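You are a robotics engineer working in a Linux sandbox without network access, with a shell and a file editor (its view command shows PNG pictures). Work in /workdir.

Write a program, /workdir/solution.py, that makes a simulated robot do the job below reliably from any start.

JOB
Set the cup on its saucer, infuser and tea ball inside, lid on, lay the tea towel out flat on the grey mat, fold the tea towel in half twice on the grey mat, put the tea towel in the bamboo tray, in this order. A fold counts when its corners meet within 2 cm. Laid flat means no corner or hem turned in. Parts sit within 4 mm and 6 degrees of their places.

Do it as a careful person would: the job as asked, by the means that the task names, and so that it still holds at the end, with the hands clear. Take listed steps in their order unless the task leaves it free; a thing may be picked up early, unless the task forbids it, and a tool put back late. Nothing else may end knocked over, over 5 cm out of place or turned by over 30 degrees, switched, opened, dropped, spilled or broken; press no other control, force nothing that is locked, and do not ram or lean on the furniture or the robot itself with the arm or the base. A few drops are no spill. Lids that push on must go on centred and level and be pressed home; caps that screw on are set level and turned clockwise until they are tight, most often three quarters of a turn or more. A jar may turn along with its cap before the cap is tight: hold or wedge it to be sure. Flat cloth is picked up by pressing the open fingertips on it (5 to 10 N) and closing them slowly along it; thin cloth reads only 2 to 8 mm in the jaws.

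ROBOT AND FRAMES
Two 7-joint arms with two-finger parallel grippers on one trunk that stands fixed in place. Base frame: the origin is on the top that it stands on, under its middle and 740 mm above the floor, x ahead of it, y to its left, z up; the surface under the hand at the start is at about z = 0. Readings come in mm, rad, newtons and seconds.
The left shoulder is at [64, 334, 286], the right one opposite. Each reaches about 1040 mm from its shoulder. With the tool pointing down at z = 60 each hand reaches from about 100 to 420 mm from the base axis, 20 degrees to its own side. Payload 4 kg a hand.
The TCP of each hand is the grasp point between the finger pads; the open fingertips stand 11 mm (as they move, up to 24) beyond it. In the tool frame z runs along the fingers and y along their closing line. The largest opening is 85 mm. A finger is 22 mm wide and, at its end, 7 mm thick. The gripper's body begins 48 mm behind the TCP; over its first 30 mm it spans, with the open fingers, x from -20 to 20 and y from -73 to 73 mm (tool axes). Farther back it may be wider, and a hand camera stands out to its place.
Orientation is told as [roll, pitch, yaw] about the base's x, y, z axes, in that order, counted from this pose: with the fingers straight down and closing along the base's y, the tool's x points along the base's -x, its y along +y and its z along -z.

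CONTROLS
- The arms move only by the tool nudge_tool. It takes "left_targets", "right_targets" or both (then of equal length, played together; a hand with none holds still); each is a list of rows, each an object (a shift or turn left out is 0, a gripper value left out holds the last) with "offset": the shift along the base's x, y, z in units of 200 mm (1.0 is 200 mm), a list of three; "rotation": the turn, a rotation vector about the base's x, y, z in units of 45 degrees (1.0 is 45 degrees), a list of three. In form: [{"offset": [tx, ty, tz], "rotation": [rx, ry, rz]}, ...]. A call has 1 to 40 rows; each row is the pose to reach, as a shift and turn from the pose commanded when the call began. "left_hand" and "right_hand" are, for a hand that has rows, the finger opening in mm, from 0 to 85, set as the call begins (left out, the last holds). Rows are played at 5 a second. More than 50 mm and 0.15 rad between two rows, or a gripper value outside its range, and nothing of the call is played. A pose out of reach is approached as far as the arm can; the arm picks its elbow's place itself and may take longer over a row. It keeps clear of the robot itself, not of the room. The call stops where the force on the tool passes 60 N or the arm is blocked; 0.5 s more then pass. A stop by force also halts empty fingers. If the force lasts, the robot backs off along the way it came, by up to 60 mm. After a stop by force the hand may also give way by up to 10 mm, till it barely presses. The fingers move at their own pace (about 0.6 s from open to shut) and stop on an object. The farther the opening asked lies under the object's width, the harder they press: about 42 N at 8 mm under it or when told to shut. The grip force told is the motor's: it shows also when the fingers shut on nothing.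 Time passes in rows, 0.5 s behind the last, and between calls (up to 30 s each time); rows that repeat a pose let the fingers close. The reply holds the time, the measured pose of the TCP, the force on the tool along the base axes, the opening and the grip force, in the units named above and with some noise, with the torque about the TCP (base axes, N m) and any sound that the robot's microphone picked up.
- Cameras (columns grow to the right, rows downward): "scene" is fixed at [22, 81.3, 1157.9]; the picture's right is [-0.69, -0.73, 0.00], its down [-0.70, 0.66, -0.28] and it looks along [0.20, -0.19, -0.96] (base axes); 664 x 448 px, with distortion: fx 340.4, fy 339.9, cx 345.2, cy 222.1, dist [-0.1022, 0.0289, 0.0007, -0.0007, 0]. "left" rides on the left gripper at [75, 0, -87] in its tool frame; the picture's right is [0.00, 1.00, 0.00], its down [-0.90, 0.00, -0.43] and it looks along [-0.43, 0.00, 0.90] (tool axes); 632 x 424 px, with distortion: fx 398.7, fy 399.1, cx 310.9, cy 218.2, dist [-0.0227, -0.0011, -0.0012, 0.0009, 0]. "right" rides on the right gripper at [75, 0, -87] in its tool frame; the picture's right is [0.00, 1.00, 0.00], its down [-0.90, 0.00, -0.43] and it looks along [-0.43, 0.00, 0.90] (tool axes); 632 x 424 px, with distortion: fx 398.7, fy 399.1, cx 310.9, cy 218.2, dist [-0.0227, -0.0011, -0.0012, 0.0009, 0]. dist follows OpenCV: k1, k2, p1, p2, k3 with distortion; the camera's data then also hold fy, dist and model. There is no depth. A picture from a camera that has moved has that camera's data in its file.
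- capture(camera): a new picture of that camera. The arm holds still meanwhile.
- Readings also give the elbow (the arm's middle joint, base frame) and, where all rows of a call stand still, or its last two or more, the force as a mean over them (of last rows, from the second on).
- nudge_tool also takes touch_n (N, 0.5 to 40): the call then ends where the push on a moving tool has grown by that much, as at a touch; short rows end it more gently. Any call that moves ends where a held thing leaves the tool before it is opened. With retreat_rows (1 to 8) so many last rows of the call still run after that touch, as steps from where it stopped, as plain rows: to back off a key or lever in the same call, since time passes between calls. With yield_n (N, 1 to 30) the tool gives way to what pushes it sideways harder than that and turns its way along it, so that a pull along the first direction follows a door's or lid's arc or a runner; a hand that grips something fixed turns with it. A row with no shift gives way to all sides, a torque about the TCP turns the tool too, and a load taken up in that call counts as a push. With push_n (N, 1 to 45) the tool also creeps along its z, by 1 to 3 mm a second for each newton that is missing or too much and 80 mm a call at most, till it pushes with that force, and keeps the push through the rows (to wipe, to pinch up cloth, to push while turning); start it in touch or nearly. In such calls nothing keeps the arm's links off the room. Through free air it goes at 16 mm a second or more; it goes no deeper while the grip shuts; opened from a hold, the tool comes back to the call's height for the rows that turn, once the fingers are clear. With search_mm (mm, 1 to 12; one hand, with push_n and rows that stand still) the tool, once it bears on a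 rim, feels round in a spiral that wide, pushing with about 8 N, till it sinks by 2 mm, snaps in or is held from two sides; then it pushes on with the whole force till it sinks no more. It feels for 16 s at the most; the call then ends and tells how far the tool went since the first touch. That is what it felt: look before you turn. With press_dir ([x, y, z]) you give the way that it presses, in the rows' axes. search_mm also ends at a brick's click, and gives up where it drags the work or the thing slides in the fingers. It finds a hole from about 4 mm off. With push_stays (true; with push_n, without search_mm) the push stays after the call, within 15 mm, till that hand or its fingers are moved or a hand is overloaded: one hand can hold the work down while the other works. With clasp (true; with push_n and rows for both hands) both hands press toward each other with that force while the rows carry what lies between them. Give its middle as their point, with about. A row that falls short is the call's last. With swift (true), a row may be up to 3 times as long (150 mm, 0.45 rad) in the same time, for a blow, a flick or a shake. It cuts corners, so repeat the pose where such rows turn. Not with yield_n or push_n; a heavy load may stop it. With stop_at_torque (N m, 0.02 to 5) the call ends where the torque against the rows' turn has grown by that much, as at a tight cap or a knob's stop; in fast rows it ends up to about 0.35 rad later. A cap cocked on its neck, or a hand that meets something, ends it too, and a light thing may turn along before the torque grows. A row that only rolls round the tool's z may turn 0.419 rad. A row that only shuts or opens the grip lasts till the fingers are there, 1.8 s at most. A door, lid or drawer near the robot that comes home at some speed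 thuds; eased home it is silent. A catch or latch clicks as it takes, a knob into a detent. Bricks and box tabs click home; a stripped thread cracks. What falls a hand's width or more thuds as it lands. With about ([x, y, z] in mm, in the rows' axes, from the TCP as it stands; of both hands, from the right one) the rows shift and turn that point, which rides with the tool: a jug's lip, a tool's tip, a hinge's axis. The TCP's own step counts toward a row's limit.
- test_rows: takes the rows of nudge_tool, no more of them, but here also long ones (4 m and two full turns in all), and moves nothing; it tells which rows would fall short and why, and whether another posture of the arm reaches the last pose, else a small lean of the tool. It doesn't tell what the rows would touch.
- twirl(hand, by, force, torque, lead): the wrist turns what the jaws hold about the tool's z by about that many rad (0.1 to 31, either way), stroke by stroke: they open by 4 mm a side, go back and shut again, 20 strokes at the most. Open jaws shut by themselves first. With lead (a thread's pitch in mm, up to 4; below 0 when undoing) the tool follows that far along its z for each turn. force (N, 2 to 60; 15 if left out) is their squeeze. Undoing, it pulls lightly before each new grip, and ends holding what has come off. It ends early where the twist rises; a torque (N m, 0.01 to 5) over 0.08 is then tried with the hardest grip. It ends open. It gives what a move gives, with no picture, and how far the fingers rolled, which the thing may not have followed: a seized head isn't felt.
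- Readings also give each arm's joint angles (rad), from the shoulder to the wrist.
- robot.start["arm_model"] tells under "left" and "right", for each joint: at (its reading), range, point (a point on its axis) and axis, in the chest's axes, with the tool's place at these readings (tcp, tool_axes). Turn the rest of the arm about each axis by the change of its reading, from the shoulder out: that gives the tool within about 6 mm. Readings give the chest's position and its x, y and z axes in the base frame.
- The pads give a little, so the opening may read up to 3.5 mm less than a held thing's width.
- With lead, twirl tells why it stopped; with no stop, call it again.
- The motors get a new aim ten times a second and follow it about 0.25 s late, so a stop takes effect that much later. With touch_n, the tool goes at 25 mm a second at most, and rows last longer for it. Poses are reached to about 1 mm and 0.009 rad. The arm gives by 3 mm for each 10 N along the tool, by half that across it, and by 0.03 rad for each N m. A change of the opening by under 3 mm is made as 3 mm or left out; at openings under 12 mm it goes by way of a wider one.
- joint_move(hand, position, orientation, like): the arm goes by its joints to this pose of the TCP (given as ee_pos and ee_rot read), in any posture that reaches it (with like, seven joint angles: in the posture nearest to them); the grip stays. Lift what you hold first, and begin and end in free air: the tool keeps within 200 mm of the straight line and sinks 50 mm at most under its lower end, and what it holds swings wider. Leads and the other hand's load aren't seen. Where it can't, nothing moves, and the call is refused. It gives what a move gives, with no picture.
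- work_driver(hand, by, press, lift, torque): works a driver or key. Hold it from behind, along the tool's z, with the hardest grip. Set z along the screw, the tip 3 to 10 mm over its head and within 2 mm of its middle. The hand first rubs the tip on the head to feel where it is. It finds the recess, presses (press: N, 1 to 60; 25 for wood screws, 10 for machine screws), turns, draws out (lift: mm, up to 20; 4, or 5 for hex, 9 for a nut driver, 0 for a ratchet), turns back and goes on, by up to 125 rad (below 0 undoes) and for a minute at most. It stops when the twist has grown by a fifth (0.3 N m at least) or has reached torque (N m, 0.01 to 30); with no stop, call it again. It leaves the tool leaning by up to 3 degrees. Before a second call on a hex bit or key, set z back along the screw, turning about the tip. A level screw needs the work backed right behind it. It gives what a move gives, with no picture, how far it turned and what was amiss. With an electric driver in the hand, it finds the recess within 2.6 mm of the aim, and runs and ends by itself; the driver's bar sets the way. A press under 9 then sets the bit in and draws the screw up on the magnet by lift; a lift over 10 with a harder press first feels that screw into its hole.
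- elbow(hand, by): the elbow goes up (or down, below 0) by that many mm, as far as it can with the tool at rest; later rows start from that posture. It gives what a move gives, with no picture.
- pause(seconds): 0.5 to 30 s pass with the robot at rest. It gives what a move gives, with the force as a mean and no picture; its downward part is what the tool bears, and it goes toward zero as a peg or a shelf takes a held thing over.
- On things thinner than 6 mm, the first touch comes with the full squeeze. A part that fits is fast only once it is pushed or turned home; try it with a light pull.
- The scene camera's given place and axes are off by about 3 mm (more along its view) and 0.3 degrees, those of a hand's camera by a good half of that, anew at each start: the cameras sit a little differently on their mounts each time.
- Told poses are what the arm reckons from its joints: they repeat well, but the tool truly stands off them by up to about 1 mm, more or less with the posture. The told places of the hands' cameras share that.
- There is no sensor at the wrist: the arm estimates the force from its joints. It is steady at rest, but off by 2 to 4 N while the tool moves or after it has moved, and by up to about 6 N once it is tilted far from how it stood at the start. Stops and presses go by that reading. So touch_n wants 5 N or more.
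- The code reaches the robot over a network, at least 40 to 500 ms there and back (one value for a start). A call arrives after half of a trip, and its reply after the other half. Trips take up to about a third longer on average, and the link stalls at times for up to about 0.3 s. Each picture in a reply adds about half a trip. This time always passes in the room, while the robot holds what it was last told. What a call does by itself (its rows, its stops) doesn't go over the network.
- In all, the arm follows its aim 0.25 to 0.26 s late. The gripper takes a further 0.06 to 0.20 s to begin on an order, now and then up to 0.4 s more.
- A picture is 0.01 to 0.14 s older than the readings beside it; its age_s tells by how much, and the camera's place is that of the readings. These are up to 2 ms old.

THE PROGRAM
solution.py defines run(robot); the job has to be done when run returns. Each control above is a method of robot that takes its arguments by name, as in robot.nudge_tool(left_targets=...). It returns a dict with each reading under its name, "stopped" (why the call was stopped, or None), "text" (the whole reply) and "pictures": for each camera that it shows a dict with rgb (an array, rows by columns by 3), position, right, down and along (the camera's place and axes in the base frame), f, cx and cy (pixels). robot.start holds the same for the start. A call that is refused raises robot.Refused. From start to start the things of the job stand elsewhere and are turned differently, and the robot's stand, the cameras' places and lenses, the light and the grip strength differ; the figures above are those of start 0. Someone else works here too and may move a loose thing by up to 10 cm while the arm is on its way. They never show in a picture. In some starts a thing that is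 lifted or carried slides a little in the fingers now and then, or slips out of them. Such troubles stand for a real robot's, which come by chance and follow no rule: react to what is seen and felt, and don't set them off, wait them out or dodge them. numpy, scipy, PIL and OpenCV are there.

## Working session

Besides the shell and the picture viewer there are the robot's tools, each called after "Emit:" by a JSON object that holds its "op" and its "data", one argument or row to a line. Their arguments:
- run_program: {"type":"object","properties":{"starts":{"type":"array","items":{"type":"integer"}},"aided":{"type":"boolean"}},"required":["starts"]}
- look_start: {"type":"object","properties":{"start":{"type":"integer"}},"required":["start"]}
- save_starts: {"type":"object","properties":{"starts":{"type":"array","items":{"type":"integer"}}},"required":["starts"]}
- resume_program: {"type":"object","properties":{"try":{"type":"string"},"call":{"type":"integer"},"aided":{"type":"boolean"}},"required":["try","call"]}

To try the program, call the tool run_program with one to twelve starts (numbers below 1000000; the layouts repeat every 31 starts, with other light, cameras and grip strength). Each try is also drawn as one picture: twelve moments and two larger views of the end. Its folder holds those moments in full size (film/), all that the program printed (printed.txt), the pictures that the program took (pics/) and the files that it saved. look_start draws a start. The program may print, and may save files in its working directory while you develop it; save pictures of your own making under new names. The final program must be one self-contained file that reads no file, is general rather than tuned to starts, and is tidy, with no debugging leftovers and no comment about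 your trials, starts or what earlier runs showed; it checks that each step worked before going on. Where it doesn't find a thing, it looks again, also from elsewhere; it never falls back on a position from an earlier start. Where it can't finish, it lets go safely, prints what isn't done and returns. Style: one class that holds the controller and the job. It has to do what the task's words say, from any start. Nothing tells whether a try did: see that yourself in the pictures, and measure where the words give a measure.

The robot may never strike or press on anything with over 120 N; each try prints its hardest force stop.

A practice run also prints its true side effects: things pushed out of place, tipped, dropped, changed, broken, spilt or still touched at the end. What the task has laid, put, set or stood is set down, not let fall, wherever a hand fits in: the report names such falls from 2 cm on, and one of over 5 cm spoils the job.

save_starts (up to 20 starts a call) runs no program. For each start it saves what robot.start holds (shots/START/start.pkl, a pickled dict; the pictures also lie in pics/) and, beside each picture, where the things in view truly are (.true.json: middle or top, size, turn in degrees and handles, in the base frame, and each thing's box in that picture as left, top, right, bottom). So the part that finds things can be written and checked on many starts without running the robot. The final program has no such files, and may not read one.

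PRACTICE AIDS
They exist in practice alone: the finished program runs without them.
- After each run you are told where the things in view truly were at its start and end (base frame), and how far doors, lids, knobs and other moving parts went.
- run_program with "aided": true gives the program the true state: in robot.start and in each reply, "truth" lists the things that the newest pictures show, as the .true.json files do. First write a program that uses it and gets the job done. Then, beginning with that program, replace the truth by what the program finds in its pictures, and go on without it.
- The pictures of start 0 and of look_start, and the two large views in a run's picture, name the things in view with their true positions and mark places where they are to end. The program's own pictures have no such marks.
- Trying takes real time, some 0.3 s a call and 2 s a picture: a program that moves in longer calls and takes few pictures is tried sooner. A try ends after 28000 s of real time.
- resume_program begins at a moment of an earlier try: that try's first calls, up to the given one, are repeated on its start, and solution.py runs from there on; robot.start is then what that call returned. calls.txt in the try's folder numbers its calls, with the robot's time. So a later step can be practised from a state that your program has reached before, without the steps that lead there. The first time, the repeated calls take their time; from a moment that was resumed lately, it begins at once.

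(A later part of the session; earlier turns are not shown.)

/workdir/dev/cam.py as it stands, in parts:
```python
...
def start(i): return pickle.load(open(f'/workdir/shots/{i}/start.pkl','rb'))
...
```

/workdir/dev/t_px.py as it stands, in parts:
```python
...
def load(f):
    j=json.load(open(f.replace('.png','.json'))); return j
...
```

```bash
cd /workdir/dev; sed -n 420,490p p_cloth.py; cat p_clothvis.py; cat harness.py; cat z1.py xlib2.py xc.py x9.py mk.sh
```

```text
        self.probe("hang")
        self.carry(course((100, 118, 0, 18), (30, 105, 0, 25), (-40, 65, 0.5, 35), (-100, 20, 1, 35), (-115, 11, 1, 35)), step=20)
        self.let_go(HANDS, 20)
        return self.check_fold(self.survey_towel(self.site_point(-40, near + 90), 400, 10), (SHORT / 2, LONG / 2))

    # --------------------------------------------------- putting the towel away

    def tray_way(self):
        """The direction from the site squarely into the bamboo tray."""
        return self.heading(self.azimuth(self.across) + (self.tray["yaw"] - self.azimuth(self.across) + 45) % 90 - 45)

    def turn_to_tray(self, stack):
        """Press the open fingertips on the folded towel and slide it round, until its first fold faces the tray."""
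        middle, across, _, _ = self.frame(stack)
        pose = self.table_pose("right", middle, self.azimuth(across) + 180, 0)
        self.tray = self.find_tray([self.look("right", self.tray["centre"], pose[3] + 45, 480)]) or self.tray
        goal = self.tray["centre"] - 255 * self.tray_way()
        self.go({"right": [self.shifted(pose, 150 * UP), self.shifted(pose, 5 * UP)]})
        self.move({"right": self.shifted(pose, -25 * UP)}, step=5, rigid=True, touch_n=5)
        turned = self.pose("right") + [0, 0, 0, self.wrapped(self.azimuth(self.tray_way()) - self.azimuth(across)) + 90, 0, 0]
        self.go({"right": np.r_[goal[:2], turned[2:]]}, step=15, rigid=True, push_n=5)
        return self.check_fold(self.look_at_towel("right", goal, turned[3], 380, 10), (LONG / 2, SHORT / 2))

    def draw_into_tray(self, stack):
        """Pinch all layers at the first fold and draw the towel low over the rim, so that they stay together."""
        _, across, along, _ = self.frame(stack)
        way = self.tray_way()
        point = self.edge_middle(stack, across) - 24 * across - 15 * along
        self.pinch({"right": self.table_pose("right", point, self.azimuth(across) - 90, 0)}, WIDE)
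        middle = self.tray["centre"] - 15 * np.cross(UP, way)
        self.carry({"right": [self.make_pose("right", middle + ahead * way + height * UP, self.azimuth(way) - 90)
                              for ahead, height in ((-175, 35), (-150, 50), (-70, 50), (-10, 32), (65, 16))]}, step=15)
        self.move({"right": self.shifted(self.pose("right"), -15 * UP)}, step=4, rigid=True, touch_n=5)
        for opening in (25, 45, WIDE):
            self.grip(["right"], opening, hold=1, push_n=5)
        self.let_go(["right"], WIDE)
        stack = self.look_at_towel("right", self.tray["centre"], self.azimuth(way) - 90, 370, 14)
        if self.outside(self.tray, self.check_fold(stack, (LONG / 2, SHORT / 2))["outline"]).max() > -4:
            raise Trouble("the towel lies on the tray's rim")

    # -------------------------------------------------------------------- the job

    def put_towel_away(self):
        """Spread and fold the towel and put it in the tray; after a mishap it is spread out anew."""
        self.plan_site()
        for _ in range(5):
            towel = self.spread_towel(self.search_towel())
            try:
                return self.draw_into_tray(self.turn_to_tray(self.fold_again(self.fold_once(towel))))
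            except Trouble as trouble:
                self.note(trouble)
                self.put_down_towel()
        raise Trouble("the towel does not come out neatly folded")

    def run(self):
        jobs = ["put the tea set together", "lay out, fold and put away the towel"]
        try:
            self.survey_table()
            self.assemble()
            jobs.pop(0)
            self.put_towel_away()
        except (Trouble, self.robot.Refused) as trouble:
            print(f"Not done: {'; '.join(jobs)} ({trouble}).")
            self.put_down_towel()
        self.move({hand: self.retire(hand) for hand in HANDS})

    # ---------------------------------------------------------- seeing the towel

    def see_towel(self, picture, around, height=2.0):
        """Outline and corners of the towel in a picture, or None."""
        image, seen, origin = self.top_view(picture, "rgb", [around[0], around[1], height], 400)
        image = cv2.GaussianBlur(image.astype(np.float32), (0, 0), 0.8)
        hue = (np.log((image[..., 2] + 10) / (image[..., 0] + 10)) - picture["grey"] @ [-1, 1, 0]) * seen
        if (hue > 0.5).sum() < 400:
            return None
        blue = np.clip((hue - np.median(hue[hue > 0.5]) + 0.5) / 0.4, 0, 1) * seen
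        mask = cv2.morphologyEx((blue > 0.35).astype(np.uint8), cv2.MORPH_OPEN, np.ones((3, 3)))
        mask = cv2.morphologyEx(mask, cv2.MORPH_CLOSE, cv2.getStructuringElement(cv2.MORPH_ELLIPSE, (15, 15)))
        ring = max(cv2.findContours(mask, cv2.RETR_EXTERNAL, cv2.CHAIN_APPROX_NONE)[0], key=cv2.contourArea)
        area = cv2.contourArea(ring, True)
        if abs(area) < 600:
            return None
        ring = ring[::int(np.sign(area)), 0].astype(float)
        ring = np.r_[ring, ring[:1]]
        walked = np.r_[0, np.cumsum(np.linalg.norm(np.diff(ring, axis=0), axis=1))]
        ring = np.stack([np.interp(np.arange(walked[-1]), walked, ring[:, k]) for k in (0, 1)], 1)
        clear = self.sample(cv2.erode(seen.astype(np.uint8), np.ones((9, 9))), ring[None])[0] > 0
        towel = {"outline": np.c_[ring + origin[:2], np.zeros(len(ring))], "area": abs(area), "whole": clear.all(),
                 "blue": blue, "origin": origin}
        towel["centre"] = towel["outline"].mean(0)
        towel["tips"] = [self.describe_tip(towel, index) for index in self.tip_indices(towel["outline"]) if clear[index]]
        return towel

    def frame(self, towel):
        """The least rectangle round the towel: middle, axes (across and along the site) and size along them."""
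        middle, size, turn = cv2.minAreaRect(towel["outline"][:, :2].astype(np.float32))
        quarters = round((self.azimuth(self.across) - turn) / 90)
        across = self.heading(turn + 90 * quarters)
        return np.r_[middle, 0.0], across, np.cross(UP, across), np.roll(size, quarters)

    def corners(self, towel):
        """Where the middle parts of the towel's four sides would meet, anticlockwise from the near left."""
        middle, across, along, size = self.frame(towel)
        points = np.stack([(towel["outline"] - middle) @ axis for axis in (across, along)], 1)
        lines = []
        for axis, side in ((0, -1), (1, -1), (0, 1), (1, 1)):
            part = points[(side * points[:, axis] > 0) & (np.abs(points[:, 1 - axis]) < 0.36 * size[1 - axis])]
            slope, offset = np.polyfit(part[:, 1 - axis], part[:, axis], 1)
            lines.append([*np.roll([1, -slope], axis), -offset])
        meets = np.cross(lines, np.roll(lines, -1, 0))
        return middle + meets[:, :2] / meets[:, 2:] @ [across, along]

    def between_stripes(self, towel, point, along, pitch, inward):
        """The place midway between two stripes that is nearest to a point of the towel's border."""
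        steps = np.linspace(-1, 1, 80, endpoint=False) * pitch
        places = point - towel["origin"] + steps[:, None, None] * along + np.arange(5, 18)[:, None] * inward
        wave = self.sample(towel["blue"], places).mean(1) @ np.exp(2j * np.pi * steps / pitch)
        return point + np.angle(wave) / (2 * np.pi) * pitch * along

    def tip_indices(self, outline):
        """Where an anticlockwise outline, one point a mm, comes to a point."""
        ahead, behind = np.roll(outline, -20, 0) - outline, np.roll(outline, 20, 0) - outline
        angle = np.degrees(np.arctan2(self.cross(ahead, behind), (ahead * behind).sum(1))) % 360
        sharpest = np.min([np.roll(angle, k) for k in range(-10, 11)], 0)
        return np.flatnonzero((angle < 145) & (angle == sharpest))

    def describe_tip(self, towel, index):
        """A point of the outline, with a score for how well the stripes there fit a corner of the towel.

        "odds" are the log odds that it is a corner, from that score, its sharpness and how far it stands out.
        """
        outline = towel["outline"]
        sides = [self.unit(outline[(index + 20 * way) % len(outline)] - outline[index]) for way in (1, -1)]
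        tip = {"index": index, "point": outline[index], "sides": sides, "score": 0.0}
        bluntness = max(np.degrees(np.arccos(sides[0] @ sides[1])) - 92, 0)
        a, b = np.meshgrid(np.arange(2.0, 46), np.arange(2.0, 42))
        stripes = np.maximum(np.clip(4.0 - np.abs(a + 0.5 - STRIPE * LONG), 0, 2),
                             np.clip(3.6 - np.abs(b + 0.5 - STRIPE * SHORT), 0, 2))
        for span in (22, 42):
            hems = []
            for way in (1, -1):
                points = outline[(index + way * np.arange(4, span)) % len(outline)]
                middle = points.mean(0)
                along = np.linalg.svd(points - middle, full_matrices=False)[2][0]
                hems.append((middle, along * np.sign(along @ (middle - outline[index])),
                             np.abs(self.cross(points - middle, along)).max()))
            (first, ahead, bow), (second, behind, other_bow) = hems
            if self.cross(ahead, behind) < 0.88 or max(bow, other_bow) > 2.5:
                continue
            point = first + ahead * self.cross(second - first, behind) / self.cross(ahead, behind)
            if self.gap(point, outline[index]) > 6:
                continue
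            for long, short in ((ahead, behind), (behind, ahead)):
                places = point - towel["origin"] + a[..., None] * long + b[..., None] * short
                white = 1 - self.sample(towel["blue"], places)
                score = np.corrcoef(white.ravel(), stripes.ravel())[0, 1] if white.std() > 0.01 else 0.0
                if score > tip["score"]:
                    tip.update(point=point, sides=[ahead, behind], score=score)
        tip["odds"] = (8 * max(tip["score"] - 0.45, 0) - 0.05 * bluntness
                       + 0.009 * self.gap(tip["point"], towel["centre"]) - 1)
        return tip


import time, os, pickle, traceback
np.set_printoptions(suppress=True, precision=1, linewidth=200)
_LOG = open('log.txt', 'w')
def log(*a): print(*a, file=_LOG, flush=True)
_Q = np.sqrt(.5)
def UV(p): return np.array([_Q*(p[0]-p[1]), _Q*(p[0]+p[1]), p[2]])
def WW(u, v, z=0): return np.array([_Q*(u+v), _Q*(v-u), z])
class Dev(TeaService):
    def __init__(s, robot):
        s.n = 0; s.tr = robot.start.get('truth'); s.k = 0; s.things = {}; s.T0=time.time()
        s.note_truth(robot.start)
        super().__init__(robot)
        if 'left_ee_pos' not in s.state: s.command('pause', seconds=.5)
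    def note_truth(s, r):
        for x in r.get('truth') or []: s.things[x['name']] = x
    def command(s, name, **k):
        t = time.time(); r = super().command(name, **k); s.n += 1; s.note_truth(r)
        if name == 'capture':
            x = s.things.get('tea towel')
            log(f'#{s.n} cap', k['camera'], *([[UV(c).round().astype(int).tolist() for c in x['own_corners']], x['lies_open'], x['top_z']] if x and r.get('truth') else []))
        else:
            ex = [l[:90] for l in r['text'].split('\n') if not l.startswith(('left', 'right', 'chest', 'time'))]
            hs = [h for h in HANDS if h+'_targets' in k or k.get('hand') == h]
            if name in ('joint_move', 'elbow'): ex.append(r[k['hand']+'_joint angles'])
            log(f"#{s.n} t={r.get('time_s')}", name if name!='nudge_tool' else '', *[f"{h[0].upper()}{UV(s.pose(h))} tw{s.twist(h,s.pose(h)):.0f} {s.pose(h)[4:].round()} w{s.width(h)} F{np.array(r[h+'_wrist_force']).round().astype(int)}" +(f" E{UV(r['right_elbow']).round()}" if h=='right' else '') for h in hs], *ex)
        return r
    def move(s, *a, **k):
        r = super().move(*a, **k)
        if r == 'fell short': log('   FELL SHORT', {h: UV(np.atleast_2d(p)[-1]) for h, p in a[0].items()}, {h: s.state[h+'_joint angles'] for h in a[0]})
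        return r
    def see_towel(s, picture, around, *a, **k):
        t = super().see_towel(picture, around, *a, **k); s.k += 1
        if t:
            im, seen, org = s.top_view(picture, "rgb", [t['centre'][0], t['centre'][1], 2], 270)
            im = im[:, :, ::-1].copy(); im[~seen] //= 2
            px = lambda p: tuple((p-org)[:2].round().astype(int).tolist())
            x = s.things.get('tea towel'); cs = np.array(x['own_corners']) if x else np.zeros((0, 3))
            for c in cs: cv2.circle(im, px(c), 6, (0, 0, 255), 1)
            im = im[::-1].copy()
            for tip in t['tips']:
                q = px(tip['point']); q = (q[0], im.shape[0]-1-q[1]); cv2.circle(im, q, 2, (0, 255, 0), -1)
                if tip['odds'] > -1.2: cv2.putText(im, f"{tip['odds']:.1f}", q, 0, .6, (0, 255, 255), 2)
            cv2.imwrite(f'v{s.k:02d}_{s.n}.png', im)
            pickle.dump(dict(picture={k: v for k, v in picture.items() if k != 'tones'}, around=around, cs=cs, open=x and x['lies_open']), open(f'v{s.k:02d}_{s.n}.pkl', 'wb'))
            log('   seen', s.k, 'whole', t['whole'], 'area %.3f' % (t['area']/LONG/SHORT), [(UV(p['point'])[:2].round().astype(int).tolist(), round(float(p['score']), 2)) for p in t['tips'] if p['score'] > .35])
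        return t
    def truth_site(s):
        T = {x['name']: x for x in pickle.load(open('/workdir/dev/truths.pkl', 'rb'))[int(os.getcwd().split('start')[-1]) % 31]}
        s.across = s.heading(-45); s.along = s.heading(45)
        s.mat = s.block(T['grey mat']['top'], 135, (430, 270), 0, 0)
        s.tray = s.block(T['bamboo tray']['centre'], T['bamboo tray']['yaw'], (120, 120), 18, 28)
        c = np.mean([T[n]['centre'] for n in ('tall tea cup', 'tea ball')], 0); sa = np.array(T['wooden saucer']['centre'])
        lo = max(UV(sa)[0]+52, UV(c)[0]+115); hi = UV(s.tray['centre'])[0]-124
        s.site = WW((lo+hi)/2, UV(s.mat['centre'])[1]+270-196); log('site', UV(s.site))
        s.tea_tray = s.block(c, T['tall tea cup']['yaw'], (100, 100), 10, 14); s.feet = {'saucer': sa*[1,1,0], 'lid': np.r_[sa[:2], 79]}
        import json; s.grey = s.grey or {}
    def check_fold(s, t, w):
        import sys; who = sys._getframe(1).f_code.co_name
        if t: f = s.frame(t); log('   fold size', f[3], 'fill %.3f' % (t['area']/f[3].prod()), 'at', UV(f[0]), 'az %.1f' % s.azimuth(f[1]))
        x = s.things.get('tea towel')
        if x and s.tr and t:
            c = np.array(x['own_corners'])[getattr(s, 'roles', [0,1,2,3])]; e = np.linalg.norm(c[:, None]-c[None], axis=-1)
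            if who == 'fold_once': d = np.array([c[0]-c[1], c[3]-c[2]])@np.array([f[1], f[2], UP]).T; m = max(e[0, 1], e[2, 3])
            else: B = [-f[1], -f[2]] if who == 'fold_again' else [-f[2], f[1]]; d = (c-c.mean(0)*[1,1,0])@np.array(B+[UP]).T; m = e.max()
            log('   TRUE', who, 'spread', round(m), d.T.round().astype(int).tolist(), x['lies_open'], x['top_z'])
        return super().check_fold(t, w)
    def lies_flat(s, t):
        r = super().lies_flat(t); x = s.things.get('tea towel')
        if s.state['time_s'] > getattr(s, 'LIMIT', 1e9) and not r: raise Trouble('time')
        if t['area'] > .85*LONG*SHORT:
            f = s.frame(t); c = s.corners(t); true = ''
            if x and s.tr:
                cs = np.array(x['own_corners']); k = [np.argmin(s.gap(cs, p)) for p in c]; s.roles = [k[i] for i in (3, 0, 1, 2)]
                true = ' '.join('%d/%d' % ((p-cs[i])@s.unit(p-f[0]), cs[i][2]) for p, i in zip(c, k))
            log('   FLAT?', r, x and x['lies_open'], s.gap(c, np.roll(c, -1, 0)).round(), UV(f[0]-s.site)[:2].round(), 'az %.0f' % s.azimuth(f[1]), 'gaps', s.gap(c[:, None], t['outline']).min(1).round(), true)
        return r
    def see_part(s, picture, name, near, reach, loose=False):
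        N = {'saucer':'wooden saucer','cup':'tall tea cup','infuser':'tea infuser','ball':'tea ball','lid':'tea cup lid'}
        r = super().see_part(picture, name, near, reach, loose); x = s.things.get(N[name])
        log('   see', name, reach, 'at', r[0], 'tilt %.1f match %.2f' % r[1:], 'err', x and r[0]-np.r_[x['centre'][:2], x['centre'][2]-PARTS[name]['height']/2], x and x['tilt'])
        return r
    def plan_site(s):
        super().plan_site(); log('site', UV(s.site), 'az %.1f' % s.azimuth(s.across), 'mat', UV(s.mat['centre']), 'tray', UV(s.tray['centre']), s.tray['yaw'])
    V = dict(far=133, dz=3, lift=90, deep=41, apart=152); PROBE = False
    def probe(s, what):
        if s.PROBE:
            s.capture('right' if what == 'hang' else 'left'); x = s.things['tea towel']; print(what, s.width('left'), [UV(c).round().astype(int).tolist() for c in np.array(x['own_corners'])[getattr(s, 'roles', [0,1,2,3])]])
    def note(s, t): log('!! trouble', t)
def traced(*names):
    for n in names:
        def wrap(f, n=n):
            def g(s, *a, **k):
                log('>>', n, *[x for x in a if isinstance(x, (str, int, float))]); r = f(s, *a, **k)
                if isinstance(r, (bool, float, np.floating, np.bool_)): log('<<', n, r)
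                return r
            return g
        if hasattr(Dev, n): setattr(Dev, n, wrap(getattr(Dev, n)))
def run(robot):
    s = Dev(robot)
    try: experiment(s)
    except Exception: log(traceback.format_exc()); print('EXC', traceback.format_exc()[-300:])
    log('real', round(time.time()-s.T0))
traced('find_parts','pick_up','set_down','put_back','check_stack','line_up','drag_by_corner','stretch_and_lay','pinch','pull_taut','lay_for_next_corner','lay_by_hem','search_towel','fold_once','fold_again','turn_to_tray','draw_into_tray','second_corner','best_hem_hold','take_open_hem','catch_flap')
def experiment(s):
    n=int(os.getcwd().split('start')[-1])
    s.V=dict(s.V,**[dict(dz=17,deep=27),dict(dz=22,deep=22)][n%2]); log('>> variant',s.V['dz'])
    s.LIMIT=520; s.run(); log('DONE',s.state['time_s'])
def cs(s):
    s.capture('scene'); x=s.things['tea towel']; return [UV(c).round().astype(int).tolist() for c in x['own_corners']],x['lies_open'],x['top_z']
def variant(options):
    f='/workdir/dev/counter'; n=int(open(f).read()); open(f,'w').write(str(n+1)); v=options[n%len(options)]; print('variant',v); return v
def close(s,hand,p,yaw,d=260,pitch=-10):
    o=OTHER[hand]
    s.move({o:s.retire(o)})
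    s.move({hand:[s.raised(hand,120),s.view_pose(hand,p,yaw,d,pitch)]},opening=85); s.capture(hand)

def spread3(s):
    c=np.array(s.things['tea towel']['own_corners']); d=s.gap(c[:,None],c[None]); e=np.linalg.norm(c[:,None]-c[None],axis=-1)
    return 'spread %.0f 3d %.0f'%(d[d<150].max(),e[d<150].max()),[UV(p).round().astype(int).tolist() for p in c]
def greys(s):
    s.truth_site(); s.grey={k:np.array([0.02,-0.05,4.8],np.float32) for k in ('left','right','scene')}
def experiment(s):
    greys(s); s.V=dict(s.V,**variant([dict(),dict(dz=12,deep=32),dict(dz=20,deep=24)])); s.PROBE=True
    t=s.see_towel(s.capture('left'),s.site_point(0,85),6); print(cs(s),s.frame(t)[3])
    t=s.fold_again(t); print(spread3(s),s.frame(t)[3])
def turn(s, stack):
    middle, across, _, _ = s.frame(stack)
    pose = s.table_pose("right", middle, s.azimuth(across) + 180, 0)
    goal = s.tray["centre"] - 255 * s.tray_way()
    s.go({"right": [s.shifted(pose, 150 * UP), s.shifted(pose, 5 * UP)]},opening=85)
    s.move({"right": s.shifted(pose, -25 * UP)}, step=5, rigid=True, touch_n=5)
    turned = s.pose("right") + [0, 0, 0, s.wrapped(s.azimuth(s.tray_way()) - s.azimuth(across)) + 90, 0, 0]
    s.go({"right": [np.r_[goal[:2], turned[2:]]]}, step=15, rigid=True, push_n=5)
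    return s.look_at_towel("right", goal, turned[3], 380, 10)
def tow(s, stack, inside=24, W=62, z=50, end=55, off=-15, push=5, rev=True):
    middle, across, along, size = s.frame(stack); way=s.tray_way(); side=np.cross(UP,way)
    pose = s.table_pose("right", s.edge_middle(stack,across) - inside*across+off*along, s.azimuth(across)-90,0)
    s.pinch({"right": pose}, W); print('w',s.width('right'),s.pose('right')[2],cs(s)); s.capture('right')
    def course(*places):
        return [s.make_pose("right", s.tray["centre"] + ahead * way + off*side+height * UP, s.azimuth(way)-90) for ahead, height in places]
    s.go({'left':s.view_pose('left',s.tray['centre']-170*way+20*UP,s.azimuth(way)-50,330,35)},opening=85)
    s.carry({"right": course((-175,z*.7),(-150, z))}, step=15); print(cs(s)); s.capture('left')
    c=np.array(s.things['tea towel']['own_corners'])
    if s.gap(c[:,None],c[None]).max()>70: return
    s.carry({"right": course((-70, z))}, step=15); print(cs(s)); s.capture('left')
    s.carry({"right": course((-10, 32), (end, 16))}, step=15); print(cs(s)); s.capture('left')
    s.move({'right':s.shifted(s.pose('right'),-15*UP)},step=4,touch_n=5,rigid=True)
    for w in (25,45,W): s.grip(['right'],w,hold=1,push_n=push)
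    print(cs(s)); s.capture('right')
    s.let_go(["right"], W)
    t = s.look_at_towel("right", s.tray["centre"], s.azimuth(way) - 90, 370, 14)
    print(spread3(s),s.frame(t)[3],s.things['tea towel']['top_z'],s.outside(s.tray,t['outline']).max())
def experiment(s):
    greys(s); v=variant([dict(),dict(inside=36,W=60,off=0)])
    t=s.see_towel(s.capture('right'),s.site_point(-40,70),10); print(cs(s))
    if s.frame(t)[3][0]<s.frame(t)[3][1]: t=turn(s,t); print('turned at call',s.n,cs(s))
    tow(s,t,**v)
cd /workdir/dev; cat p_head.py p_geom.py p_see.py p_tea.py p_clothvis.py p_cloth.py $(ls p_more*.py 2>/dev/null) harness.py site_truth.py $1 > ../solution.py; python3 -m py_compile ../solution.py; date
```

```bash
cd /workdir/dev; cat p_see.py p_tea.py; cat brief.py vv.py mp.py
```

```text
    # --------------------------------------------------------------- seeing things

    def likeness(self, tones, hue):
        """How well tones fit a hue, however deep or pale it shows, from 0 to 1."""
        depth = np.hypot(*hue)
        if depth == 0:
            return np.exp(-(tones[..., :2] ** 2).sum(-1) / 0.11 ** 2)
        along, aside = tones[..., :2] @ hue / depth, self.cross(tones, np.array(hue)) / depth
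        return np.clip(2 * along / depth - 0.3, 0, 1) * np.exp(-(aside / 0.11) ** 2)

    def find_rectangle(self, pictures, likeness, size, top):
        """The block of that size whose border best fits a likeness of tones, or None."""
        scale, band, votes = 2.5, 12, 0.0
        for picture in pictures:
            tones, seen, origin = self.top_view(picture, "tones", WORK + top * UP, 720, scale)
            votes = votes + seen * (likeness(tones) - 0.5)
        votes = np.clip(votes, -0.5, 0.5).astype(np.float32)
        reach = int((np.hypot(*size) / 2 + band) / scale)
        x, y = np.meshgrid(*[np.arange(-reach, reach + 1) * scale] * 2)

        def match(yaw):
            beyond = self.outside(self.block([0, 0], yaw, np.array(size) / 2, 14, top), np.stack([x, y, 0 * x], -1))
            kernel = -np.clip(beyond / scale, -1, 1) * (np.abs(beyond) < band)
            _, score, _, place = cv2.minMaxLoc(cv2.filter2D(votes, -1, 2 * kernel / np.abs(kernel).sum(),
                                                            borderType=cv2.BORDER_CONSTANT))
            return score, yaw, place

        yaw = max(map(match, range(0, 90 if size[0] == size[1] else 180, 5)))[1]
        score, yaw, place = max(map(match, yaw + np.arange(-3, 3.1, 0.5)))
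        return self.block(origin[:2] + scale * np.array(place), yaw, np.array(size) / 2, 14, top) if score > 0.3 else None

    def find_tray(self, pictures):
        return self.find_rectangle(pictures, lambda tones: self.likeness(tones, BAMBOO), (240, 240), 28)

    def outline_match(self, picture, part, places, blur):
        """How well a part's outlines show in the picture, for each place [x, y, z of its top, tilt].

        The tilt, in radians, is about the picture's right; blur is how far off an edge may be, in mm.
        """
        ways = np.array([self.heading(angle) for angle in np.arange(0, 360, 7.5)])
        middle, points, normals = places[:, :3].mean(0), [], []
        for radius, height, rounding in part["edges"]:
            ring = radius * ways + (height - part["height"]) * UP
            normal = np.cross(np.cross(UP, ways), picture["position"] - middle - ring)
            normal /= np.linalg.norm(normal, axis=1, keepdims=True)
            points.append(ring + rounding * normal)
            normals.append(np.sign(rounding) * normal)
        points, normals = np.concatenate(points), np.concatenate(normals)
        points = places[:, None, :3] + points + places[:, 3, None, None] * np.cross(picture["right"], points)
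        inner, outer = (self.sample(picture["tones"], self.project(picture, points + side * blur * normals))
                        for side in (-1, 1))
        step = (inner - outer) @ np.r_[2 * self.unit(np.array(part["hue"])), part["bright"]]
        seen = self.sample(picture["seen"], self.project(picture, points))
        return (seen * self.likeness(inner, part["hue"]) * np.tanh(np.maximum(step, 0) / 0.4)).mean(1)

    def see_part(self, picture, name, near, reach, loose=False):
        """Where a part of the tea set shows within reach of a place of its foot: (foot, tilt, match).

        Only a loose part, one in the fingers, may be tilted.
        """
        part = PARTS[name]
        x, y = (axis.ravel() for axis in np.meshgrid(*[np.arange(-reach, reach + 1, 2 + reach / 150)] * 2))
        places = np.r_[near + part["height"] * UP, 0] + np.c_[x, y, 0 * x, 0 * x]
        chunks = np.array_split(places, 1 + len(places) // 2000)
        best = places[np.argmax(np.concatenate([self.outline_match(picture, part, chunk, 2.2) for chunk in chunks]))]
        ray = best[:3] - picture["position"]
        pixel = np.linalg.norm(ray) / picture["f"]
        places = best + self.random.normal(size=(500, 4)) * [1.5, 1.5, 1.5, 0.04 * loose]
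        places[:, :3] += self.random.normal(size=(500, 1)) * 4 * self.unit(ray)
        for blur in np.geomspace(2.0, 1.2 * pixel, 9):
            match = self.outline_match(picture, part, places, blur)
            elite = places[np.argsort(match)[-50:]]
            best = elite.mean(0)
            places = best + self.random.normal(size=(300, 50)) @ (elite - best) * 1.15 / np.sqrt(50)
        turned = np.cross(picture["right"], UP) * best[3]
        return best[:3] - part["height"] * (UP + turned), np.degrees(best[3]), match.max()

    def on_stack(self, name):
        return name in self.feet and self.feet[name][2] > TRAY_FLOOR

    def spot_part(self, picture, name, near, reach, least):
        """The foot of a standing part, if it shows at least that well. A part on the stack keeps its height."""
        foot, _, match = self.see_part(picture, name, near, reach)
        if match < least:
            return None
        floor = near[2] if self.on_stack(name) else TRAY_FLOOR * (self.outside(self.tea_tray, foot) < 0)
        ray = foot + PARTS[name]["edges"][0][1] * UP - picture["position"]
        return foot + ray * (floor - foot[2]) / ray[2]

    # ---------------------------------------------------------- finding the things

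    def survey_table(self):
        """Look over the table, from other places if need be, for the mat and the two trays."""
        pictures = []
        for shift in ELSEWHERE:
            pictures += [self.look(hand, point + shift, *view) for hand, point, *view in VIEWS]
            self.mat = self.find_rectangle(pictures, lambda tones: self.likeness(tones, GREY), (860, 540), 0)
            self.tea_tray = self.find_rectangle(pictures, lambda tones: np.clip(-0.6 - 2 * tones[..., 2], 0, 1), (200, 200), 14)
            self.tray = self.find_tray(pictures)
            if self.mat and self.tea_tray and self.tray:
                return
        raise Trouble("the mat and the trays are not all to be seen")

    def find_parts(self):
        """Find the saucer and the parts that are not on it yet, looking round the tea tray for as long as one is missing."""
        missing = [name for name in PARTS if not self.on_stack(name)]
        for shift in (*ELSEWHERE, [200, -200, 0]):
            middle = self.tea_tray["centre"] + [-40, -70, 0] + shift
            picture = self.look("left", middle, 165, 440)
            for name in missing[:]:
                least = 0.2 if name == "saucer" else 0.4
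                foot = self.spot_part(picture, name, middle + TRAY_FLOOR * UP, 270, least)
                if foot is not None:
                    self.note_place(name, foot)
                    missing.remove(name)
            if not missing:
                return
        raise Trouble(f"the {missing[0]} is not to be seen standing")

    def note_place(self, name, foot):
        """Keep where a part stands; the saucer and what is stacked on it move together."""
        stack = ["saucer", *filter(self.on_stack, ORDER)]
        if name in stack and name in self.feet:
            shift = (foot - self.feet[name]) * [1, 1, 0]
            self.feet.update({other: self.feet[other] + shift for other in stack})
        else:
            self.feet[name] = foot

    def plan_site(self):
        """Choose where the towel is to lie: at the mat's far edge, midway between the tea set and the bamboo tray."""
        self.across = self.heading(self.mat["yaw"])
        self.across *= np.sign(self.across @ (self.tray["centre"] - self.tea_tray["centre"]))
        self.along = np.cross(UP, self.across)
        far = self.mat["centre"] + (self.mat["half"][1] - LONG / 2 - 16) * self.along
        x, y = np.meshgrid(*[np.linspace(-1, 1, 25)] * 2)
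        cloth = far + np.c_[x.ravel(), y.ravel()] * [SHORT / 2, LONG / 2] @ [self.across, self.along]
        shift = max(range(-200, 201, 4), key=lambda shift: min(
            self.outside(thing, cloth + shift * self.across).min() for thing in self.obstacles()))
        self.site = far + shift * self.across

    # ------------------------------------------------------------------ the tea set

    def grasp_pose(self, name):
        """The left hand's pose on a part, as upright as reach allows and clear of all else there and at the saucer."""
        part, others, choices = PARTS[name], self.obstacles(name), []
        height, width = part["grip"]
        for yaw, pitch in product(range(120, 226, 15), range(10, 31, 2)):
            lift = (height + 11 * np.sin(np.radians(pitch))) * UP
            poses = [self.make_pose("left", foot + lift, yaw, pitch) for foot in (self.feet[name], self.seat(name))]
            room = min(self.clearance(poses[0], width + 20, [thing for thing in others if thing is not self.tea_tray]),
                       self.clearance(poses[1], width + 20, self.fixtures), 12)
            if all(self.in_reach("left", pose) and self.twist("left", pose) < 320 for pose in poses):
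                choices.append((pitch + abs(yaw - 165) / 10 - 2 * room, poses[0]))
        if not choices:
            raise Trouble(f"the {name} is out of reach")
        return min(choices, key=lambda choice: choice[0])[1]

    def seat(self, name):
        """Where a part's foot belongs."""
        base, height, _ = PARTS[name]["seat"]
        return self.feet[base] + height * UP

    def way_over(self, goal, name, hang):
        """Waypoints that keep the left hand, and a part whose foot hangs that far under it, low but clear."""
        start, others = self.pose("left"), self.obstacles(name)
        path = np.linspace(start, goal, 3 + int(self.gap(start, goal) / 25))
        berth = min(150, *np.hypot(*path[[0, -1], :2].T))
        path[:, :2] *= np.maximum(berth / np.hypot(*path[:, :2].T), 1)[:, None]
        for pose in path:
            under = [thing["top"] for thing in others[len(self.fixtures):]
                     if self.outside(thing, pose[:3]) < PARTS[name]["radius"] + 55]
            pose[2] = max(under, default=0) + hang + 12
        path[-1] = goal
        path[:-1, 2] = np.maximum(path[:-1, 2], path[1:, 2])
        return [self.raised("left", path[0, 2]), *path[1:]]

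    def pick_up(self, name):
        """Grip a part, after a last look from just above it. Returns its foot's place from the fingertips."""
        part = PARTS[name]
        height, width = part["grip"]
        for _ in range(4):
            grasp, expected = self.grasp_pose(name), self.feet[name]
            hover = self.shifted(grasp, (part["height"] + 28 - height) * UP)
            travel = max(145, hover[2]) * UP
            self.go({"left": [self.raised("left", travel[2]), self.shifted(hover, travel - hover[2] * UP), hover]},
                    opening=width + 20)
            foot = self.spot_part(self.capture("left"), name, expected, 30, 0.25)
            if foot is None:
                del self.feet[name]
                self.find_parts()
                continue
            self.feet[name] = foot
            if self.gap(foot, expected) > 10:
                continue
            grasp, hover = (self.shifted(pose, foot - expected) for pose in (grasp, hover))
            self.go({"left": self.shifted(hover, -15 * UP)}, rigid=True)
            self.move({"left": grasp}, step=8, rigid=True, touch_n=6)
            if self.pose("left")[2] < grasp[2] + 3:
                self.grip(["left"], 0, hold=1)
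                if abs(self.width("left") - width) < 4.5:
                    self.holding.add("left")
                    return foot - self.pose("left")[:3]
            self.release(name)
        raise Trouble(f"the {name} cannot be gripped")

    def release(self, name):
        self.grip(["left"], PARTS[name]["grip"][1] + 18)
        self.holding.discard("left")
        self.move({"left": self.shifted(self.pose("left"), 45 * UP)})

    def line_up(self, name, offset):
        """See the held part and its base in one picture; returns the hand's pose that seats it, and the new offset."""
        base, height, _ = PARTS[name]["seat"]
        if abs(self.width("left") - PARTS[name]["grip"][1]) > 5:
            raise Trouble(f"the {name} slipped out")
        picture, pose = self.capture("left"), self.pose("left")
        target, _, match = self.see_part(picture, base, self.feet[base], 25)
        if match < 0.1:
            raise Trouble(f"the {base} is not where it was")
        foot, tilt, match = self.see_part(picture, name, pose[:3] + offset, 10, name in ("cup", "infuser"))
        if match < 0.12:
            raise Trouble(f"the {name} sits badly in the fingers")
        self.note_place(base, np.r_[target[:2], self.feet[base][2]])
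        offset = Rotation.from_rotvec(-tilt * picture["right"], degrees=True).apply(foot - pose[:3])
        return np.r_[target + height * UP - offset, pose[3], pose[4] + tilt, pose[5]], offset

    def set_down(self, name, offset):
        """Carry the held part over its base and lower it until it is felt to sit."""
        base, height, slack = PARTS[name]["seat"]
        rise = PARTS[base]["height"] - height
        seated = np.r_[self.seat(name) - offset, self.pose("left")[3:]]
        self.go({"left": self.way_over(self.shifted(seated, (rise + 26) * UP), name, -offset[2])}, step=28, rigid=True)
        for _ in range(3):
            seated, offset = self.line_up(name, offset)
            aim = self.shifted(seated, 0.8 * self.heading(seated[3]))
            self.go({"left": [self.shifted(aim, (rise + above) * UP) for above in (20, 7)]}, step=15, rigid=True)
            if slack is None:
                # The fingers do not fit into the infuser: they stop at its rim.
                self.move({"left": self.shifted(aim, (rise - PARTS[name]["grip"][0]) * UP)}, step=4, rigid=True, touch_n=5)
                return self.release(name)
            self.move({"left": self.shifted(aim, -5 * UP)}, step=4, rigid=True, touch_n=5)
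            if self.pose("left")[2] < seated[2] + slack:
                return self.release(name)
            self.go({"left": self.shifted(self.pose("left"), (seated[2] + rise + 26 - self.pose("left")[2]) * UP)},
                    step=10, rigid=True)
        raise Trouble(f"the {name} does not go onto the {base}")

    def put_back(self, name, offset):
        """Stand a part that is still in the fingers where it was picked up."""
        if self.width("left") > PARTS[name]["grip"][1] - 8:
            back = np.r_[self.feet[name] - offset, self.pose("left")[3:]]
            self.move({"left": self.way_over(self.shifted(back, 20 * UP), name, -offset[2])}, step=28)
            self.move({"left": self.shifted(back, -6 * UP)}, step=4, touch_n=5)
        self.release(name)

    def check_stack(self):
        """Look from above at the stack, and strike off the parts at its top that are not in their places.

        One that stands there askew is taken up from there again; one that is gone is looked for.
        """
        picture = self.look("left", self.feet["saucer"] * [1, 1, 0] + 70 * UP, 165, 240)
        saucer = self.spot_part(picture, "saucer", self.feet["saucer"], 110, 0.15)
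        if saucer is not None:
            self.note_place("saucer", saucer)
        while self.stacked:
            name = self.stacked[-1]
            seat, play = self.seat(name), 15 if name == "ball" else 3.5
            foot, _, match = self.see_part(picture, name, seat, 25)
            if match > (0.5 if name == "lid" else 0.25) and abs(foot[2] - seat[2]) < play + 7:
                ray = foot + PARTS[name]["edges"][0][1] * UP - picture["position"]
                self.feet[name] = foot + ray * (seat[2] - foot[2]) / ray[2]
                if self.gap(foot, seat) > play:
                    self.note(f"the {self.stacked.pop()} sits askew")
                break
            self.note(f"the {self.stacked.pop()} is not in its place")
            del self.feet[name]
        if saucer is None or len(self.feet) < len(PARTS):
            self.find_parts()

    def assemble(self):
        """Stack the parts in their order; one that does not go in is put back and gripped anew."""
        self.find_parts()
        for _ in range(3 * len(ORDER)):
            name = ORDER[len(self.stacked)]
            offset = self.pick_up(name)
            try:
                self.set_down(name, offset)
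                self.feet[name] = self.seat(name)
                self.stacked.append(name)
            except Trouble as trouble:
                self.note(trouble)
                self.put_back(name, offset)
            self.check_stack()
            if len(self.stacked) == len(ORDER):
                return
        raise Trouble(f"the {ORDER[len(self.stacked)]} does not stay in its place")
import sys,glob,re
for d in sorted(glob.glob(f'/workdir/runs/{sys.argv[1]}*'),key=lambda d:int(d.split('start')[-1])):
    out=[]
    go=False
    for l in open(d+'/log.txt'):
        l=l.rstrip(); go|=l.startswith('site')
        m=re.match(r'#(\d+) cap (left|right) \[\[.*\]\] ([\d.]+)',l)
        if m:
            if go: out.append(f'#{m[1]}:{float(m[3])*100:.0f}')
        elif l.startswith('>> '):
            w=l.split(); k={'drag_by_corner':'DRAG','lay_by_diagonal':'diag','smooth_out':'smooth','fold_once':'FOLD1','fold_again':'FOLD2','turn_to_tray':'TURN','draw_into_tray':'TRAY','search_towel':'search'}.get(w[1])
            if w[1]=='lay_by_hem': k=('S' if float(w[2])<300 else 'L')+w[2][:3]
            if w[1]=='take_open_hem': k='far' if w[2]=='1' else 'near'
            if w[1]=='catch_flap': k='catch'+w[2][0].upper()
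            if w[1]=='variant': k='('+w[2]+')'
            if w[1]=='lay_for_next_corner': k=('D' if float(w[2])>360 else 'L')+w[2][:3]
            if k: out.append(k)
        elif l.startswith('!!'): out.append(l.replace('trouble ','')[:60])
        elif 'FELL SHORT' in l: out.append('SHORT!')
        elif 'leant' in l or 'passed' in l or 'blocked' in l: out.append('HIT!'+l.split()[0])
        elif 'FLAT? True' in l: out.append('OK')
        elif '   TRUE' in l: out.append('spread='+l.split()[3])
        elif l.startswith(('real','DONE','Traceback')): out.append(l[:12])
    print(d.split('start')[-1]+':',' '.join(out))
import sys,glob,cv2,numpy as np
# vv.py run start:k,k,k start:k ... cols scale
run=sys.argv[1]; cols=int(sys.argv[-2]); sc=float(sys.argv[-1]); ims=[]
for a in sys.argv[2:-2]:
    st,ks=a.split(':')
    for k in ks.split(','):
        f=glob.glob(f'/workdir/runs/{run}_start{st}/v{int(k):02d}_*.png')
        if not f: continue
        im=cv2.imread(f[0]); h=im.shape[0]
        M=cv2.getRotationMatrix2D((h/2,h/2),45,1); im=cv2.warpAffine(im,M,(h,h))
        im=im[45:-45,60:-60]
        im=cv2.resize(im,None,fx=sc,fy=sc,interpolation=cv2.INTER_AREA); cv2.putText(im,f'{st}:{k}',(3,16),0,.55,(0,255,255),2); ims.append(im)
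while len(ims)%cols: ims.append(ims[0]*0)
cv2.imwrite('o.png',np.vstack([np.hstack(ims[i:i+cols]) for i in range(0,len(ims),cols)]))
import sys,glob,cv2,numpy as np
# mp.py run,run,.. idx,idx,.. scale   (indices into the run's sorted pics, negative from the end)
rows=[]
for r in sys.argv[1].split(','):
    fs=sorted(glob.glob(f'/workdir/runs/{r}*/pics/*.png')); ims=[]
    for i in map(int,sys.argv[2].split(',')):
        im=cv2.imread(fs[i]); im=cv2.resize(im,(int(632*float(sys.argv[3])),int(424*float(sys.argv[3]))),interpolation=cv2.INTER_AREA)
        cv2.putText(im,r[:12]+' '+fs[i].split('/')[-1][:-4],(3,14),0,.5,(0,255,255),1); ims.append(im)
    rows.append(np.hstack(ims))
cv2.imwrite('o.png',np.vstack(rows))
```

```bash
cd /workdir/dev; cat fk.py; python3 - <<'E'
import pickle,numpy as np
np.set_printoptions(suppress=True,precision=2,linewidth=200)
s=pickle.load(open('/workdir/shots/1/start.pkl','rb'))
m=s['arm_model']
for h in m: 
    print(h, m[h] if not isinstance(m[h],dict) else {k:v for k,v in m[h].items()})
T=pickle.load(open('truths.pkl','rb'))
Q=.5**.5
UV=lambda p:(round(Q*(p[0]-p[1])),round(Q*(p[0]+p[1])))
for i in range(31):
    t={x['name']:x for x in T[i]}
    c=np.mean([t[n]['centre'] for n in ('tall tea cup','tea ball')],0)
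    print(i,'saucer',UV(t['wooden saucer']['centre']),'teatray',UV(c),'tray',UV(t['bamboo tray']['centre']),round((t['bamboo tray']['yaw']+45+45)%90-45),'mat',UV(t['grey mat']['top']))
print(t['tea towel'])
E
```

```text
import pickle, numpy as np
from scipy.spatial.transform import Rotation as R
np.set_printoptions(suppress=True,precision=2,linewidth=200)
def model(i): return pickle.load(open(f'/workdir/shots/{i}/start.pkl','rb'))['arm_model']
def fk(m,q):
    J=m['joints'] if 'joints' in m else m
    Rm=np.eye(3); t=np.zeros(3); pts=[]
    for j,a in zip(J,q):
        p=Rm@np.array(j['point'])+t; ax=Rm@np.array(j['axis']); pts.append(p)
        r=R.from_rotvec(ax*(a-j['at'])).as_matrix(); Rm=r@Rm; t=r@(t-p)+p
    pts.append(Rm@np.array(m['tcp'])+t)
    return np.array(pts)+[0,0,285.9]
def UV(p): q=np.sqrt(.5); return np.stack([q*(p[...,0]-p[...,1]),q*(p[...,0]+p[...,1]),p[...,2]],-1)
if __name__=='__main__':
    m=model(1); print({k:(v if k!='joints' else [j['range'] for j in v]) for k,v in m['right'].items()})
    for i,l,r in((1,[1.265, 0.648, 0.658, 1.522, -0.428, 1.119, -0.08],[-2.393, -0.696, -2.313, 1.468, -0.478, 1.147, -0.593]),(5,[0.881, 1.115, -0.384, 0.651, 0.354, 1.293, 0.096],[-2.751, -0.827, -1.744, 1.861, -0.869, 1.248, -0.679])):
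        m=model(i); a=fk(m['left'],l); b=fk(m['right'],r); print(np.c_[UV(a),UV(b)].round())
left {'at': [0.81629, 0.65101, 0.03211, 0.79762, -0.01937, 1.69297, 2.34869], 'range': [[-3.05433, 3.05433], [-2.19911, 2.19911], [-3.05433, 3.05433], [0.03491, 2.53073], [-3.05433, 3.05433], [-2.04204, 2.04204], [-3.05433, 3.05433]], 'point': [[60.0, 330.0, -128.3], [63.9, 333.7, 0.0], [155.9, 245.2, 167.4], [238.7, 147.8, 334.6], [379.3, -4.1, 359.9], [453.0, -79.1, 372.9], [452.9, -79.2, 205.4]], 'axis': [[0.0, 0.0, -1.0], [0.7286, 0.685, 0.0], [0.4151, -0.4415, 0.7955], [0.7107, 0.7033, 0.0195], [0.6964, -0.7072, 0.1221], [0.7125, 0.7017, 0.0002], [0.0003, -0.0001, -1.0]], 'slides': [False, False, False, False, False, False, False], 'tcp': [452.9, -79.2, 63.4], 'tool_axes': [[-1.0, 0.0001, -0.0003], [0.0001, 1.0, -0.0001], [0.0003, -0.0001, -1.0]]}
right {'at': [0.15254, 0.30491, 0.77021, 1.56329, -0.21537, 1.36014, -2.50367], 'range': [[-3.05433, 3.05433], [-2.19911, 2.19911], [-3.05433, 3.05433], [0.03491, 2.53073], [-3.05433, 3.05433], [-2.04204, 2.04204], [-3.05433, 3.05433]], 'point': [[60.0, -330.0, -128.3], [60.8, -335.3, 0.0], [124.2, -332.0, 200.7], [190.1, -317.3, 400.1], [357.2, -433.8, 355.3], [440.4, -495.5, 333.3], [440.6, -495.4, 165.8]], 'axis': [[0.0, 0.0, 1.0], [-0.152, 0.9884, 0.0], [-0.2967, -0.0456, -0.9539], [0.5474, 0.8104, -0.209], [-0.7848, 0.5838, 0.2083], [0.5968, 0.8024, -0.0001], [-0.0006, 0.0005, 1.0]], 'slides': [False, False, False, False, False, False, False], 'tcp': [440.7, -495.5, 23.8], 'tool_axes': [[-1.0, 0.0016, -0.0006], [0.0016, 1.0, -0.0005], [0.0006, -0.0005, -1.0]]}
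0 saucer (173, -4) teatray (88, 192) tray (728, 202) 0 mat (371, 55)
1 saucer (177, -11) teatray (42, 191) tray (688, 202) -1 mat (370, 54)
2 saucer (170, -44) teatray (72, 196) tray (665, 207) 1 mat (370, 54)
3 saucer (157, 3) teatray (84, 202) tray (702, 200) 2 mat (370, 54)
4 saucer (169, -32) teatray (85, 188) tray (662, 204) 1 mat (370, 54)
5 saucer (180, 11) teatray (50, 205) tray (689, 192) -2 mat (370, 54)
6 saucer (136, -41) teatray (60, 196) tray (680, 206) -2 mat (370, 54)
7 saucer (146, -43) teatray (84, 214) tray (660, 197) 3 mat (370, 54)
8 saucer (162, -13) teatray (56, 182) tray (687, 202) 1 mat (371, 55)
9 saucer (143, -27) teatray (62, 177) tray (646, 197) -4 mat (371, 55)
10 saucer (147, -21) teatray (70, 204) tray (678, 200) 1 mat (371, 55)
11 saucer (151, -12) teatray (55, 198) tray (708, 197) -2 mat (370, 54)
12 saucer (162, 8) teatray (72, 208) tray (680, 190) 0 mat (370, 54)
13 saucer (153, -42) teatray (75, 182) tray (680, 190) 0 mat (370, 54)
14 saucer (161, -42) teatray (48, 198) tray (680, 190) 0 mat (370, 54)
15 saucer (161, 2) teatray (68, 193) tray (705, 203) 2 mat (371, 55)
16 saucer (121, 12) teatray (78, 211) tray (678, 200) 0 mat (371, 55)
17 saucer (113, 11) teatray (77, 204) tray (666, 199) -1 mat (370, 54)
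18 saucer (148, -41) teatray (69, 195) tray (694, 198) 1 mat (370, 54)
19 saucer (163, 4) teatray (54, 212) tray (680, 190) 0 mat (370, 54)
20 saucer (154, -41) teatray (76, 203) tray (675, 200) -4 mat (370, 54)
21 saucer (161, -4) teatray (34, 198) tray (725, 192) -2 mat (370, 54)
22 saucer (153, -15) teatray (69, 200) tray (683, 198) 2 mat (370, 54)
23 saucer (148, -40) teatray (40, 195) tray (711, 194) 3 mat (370, 54)
24 saucer (120, 40) teatray (30, 229) tray (617, 254) -2 mat (320, 105)
25 saucer (120, 11) teatray (76, 200) tray (676, 204) 1 mat (371, 55)
26 saucer (165, -44) teatray (52, 191) tray (689, 203) -3 mat (370, 54)
27 saucer (148, -30) teatray (62, 197) tray (650, 196) -3 mat (371, 55)
28 saucer (166, -39) teatray (48, 205) tray (680, 190) 0 mat (371, 55)
29 saucer (165, 0) teatray (64, 205) tray (663, 197) 0 mat (371, 55)
30 saucer (148, -47) teatray (16, 207) tray (630, 190) 0 mat (320, 55)
{'name': 'tea towel', 'centre': [527.0, -610.0, 17.0], 'corners': [[419.0, -552.0, 17.0], [578.0, -714.0, 1.0], [627.0, -675.0, 26.0], [507.0, -433.0, 1.0]], 'top_z': 53.0, 'own_corners': [[578.0, -714.0, 1.0], [507.0, -654.0, 4.0], [507.0, -433.0, 1.0], [470.0, -658.0, 1.0]], 'lies_open': 0.28, 'box': [95, 207, 203, 267]}
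```

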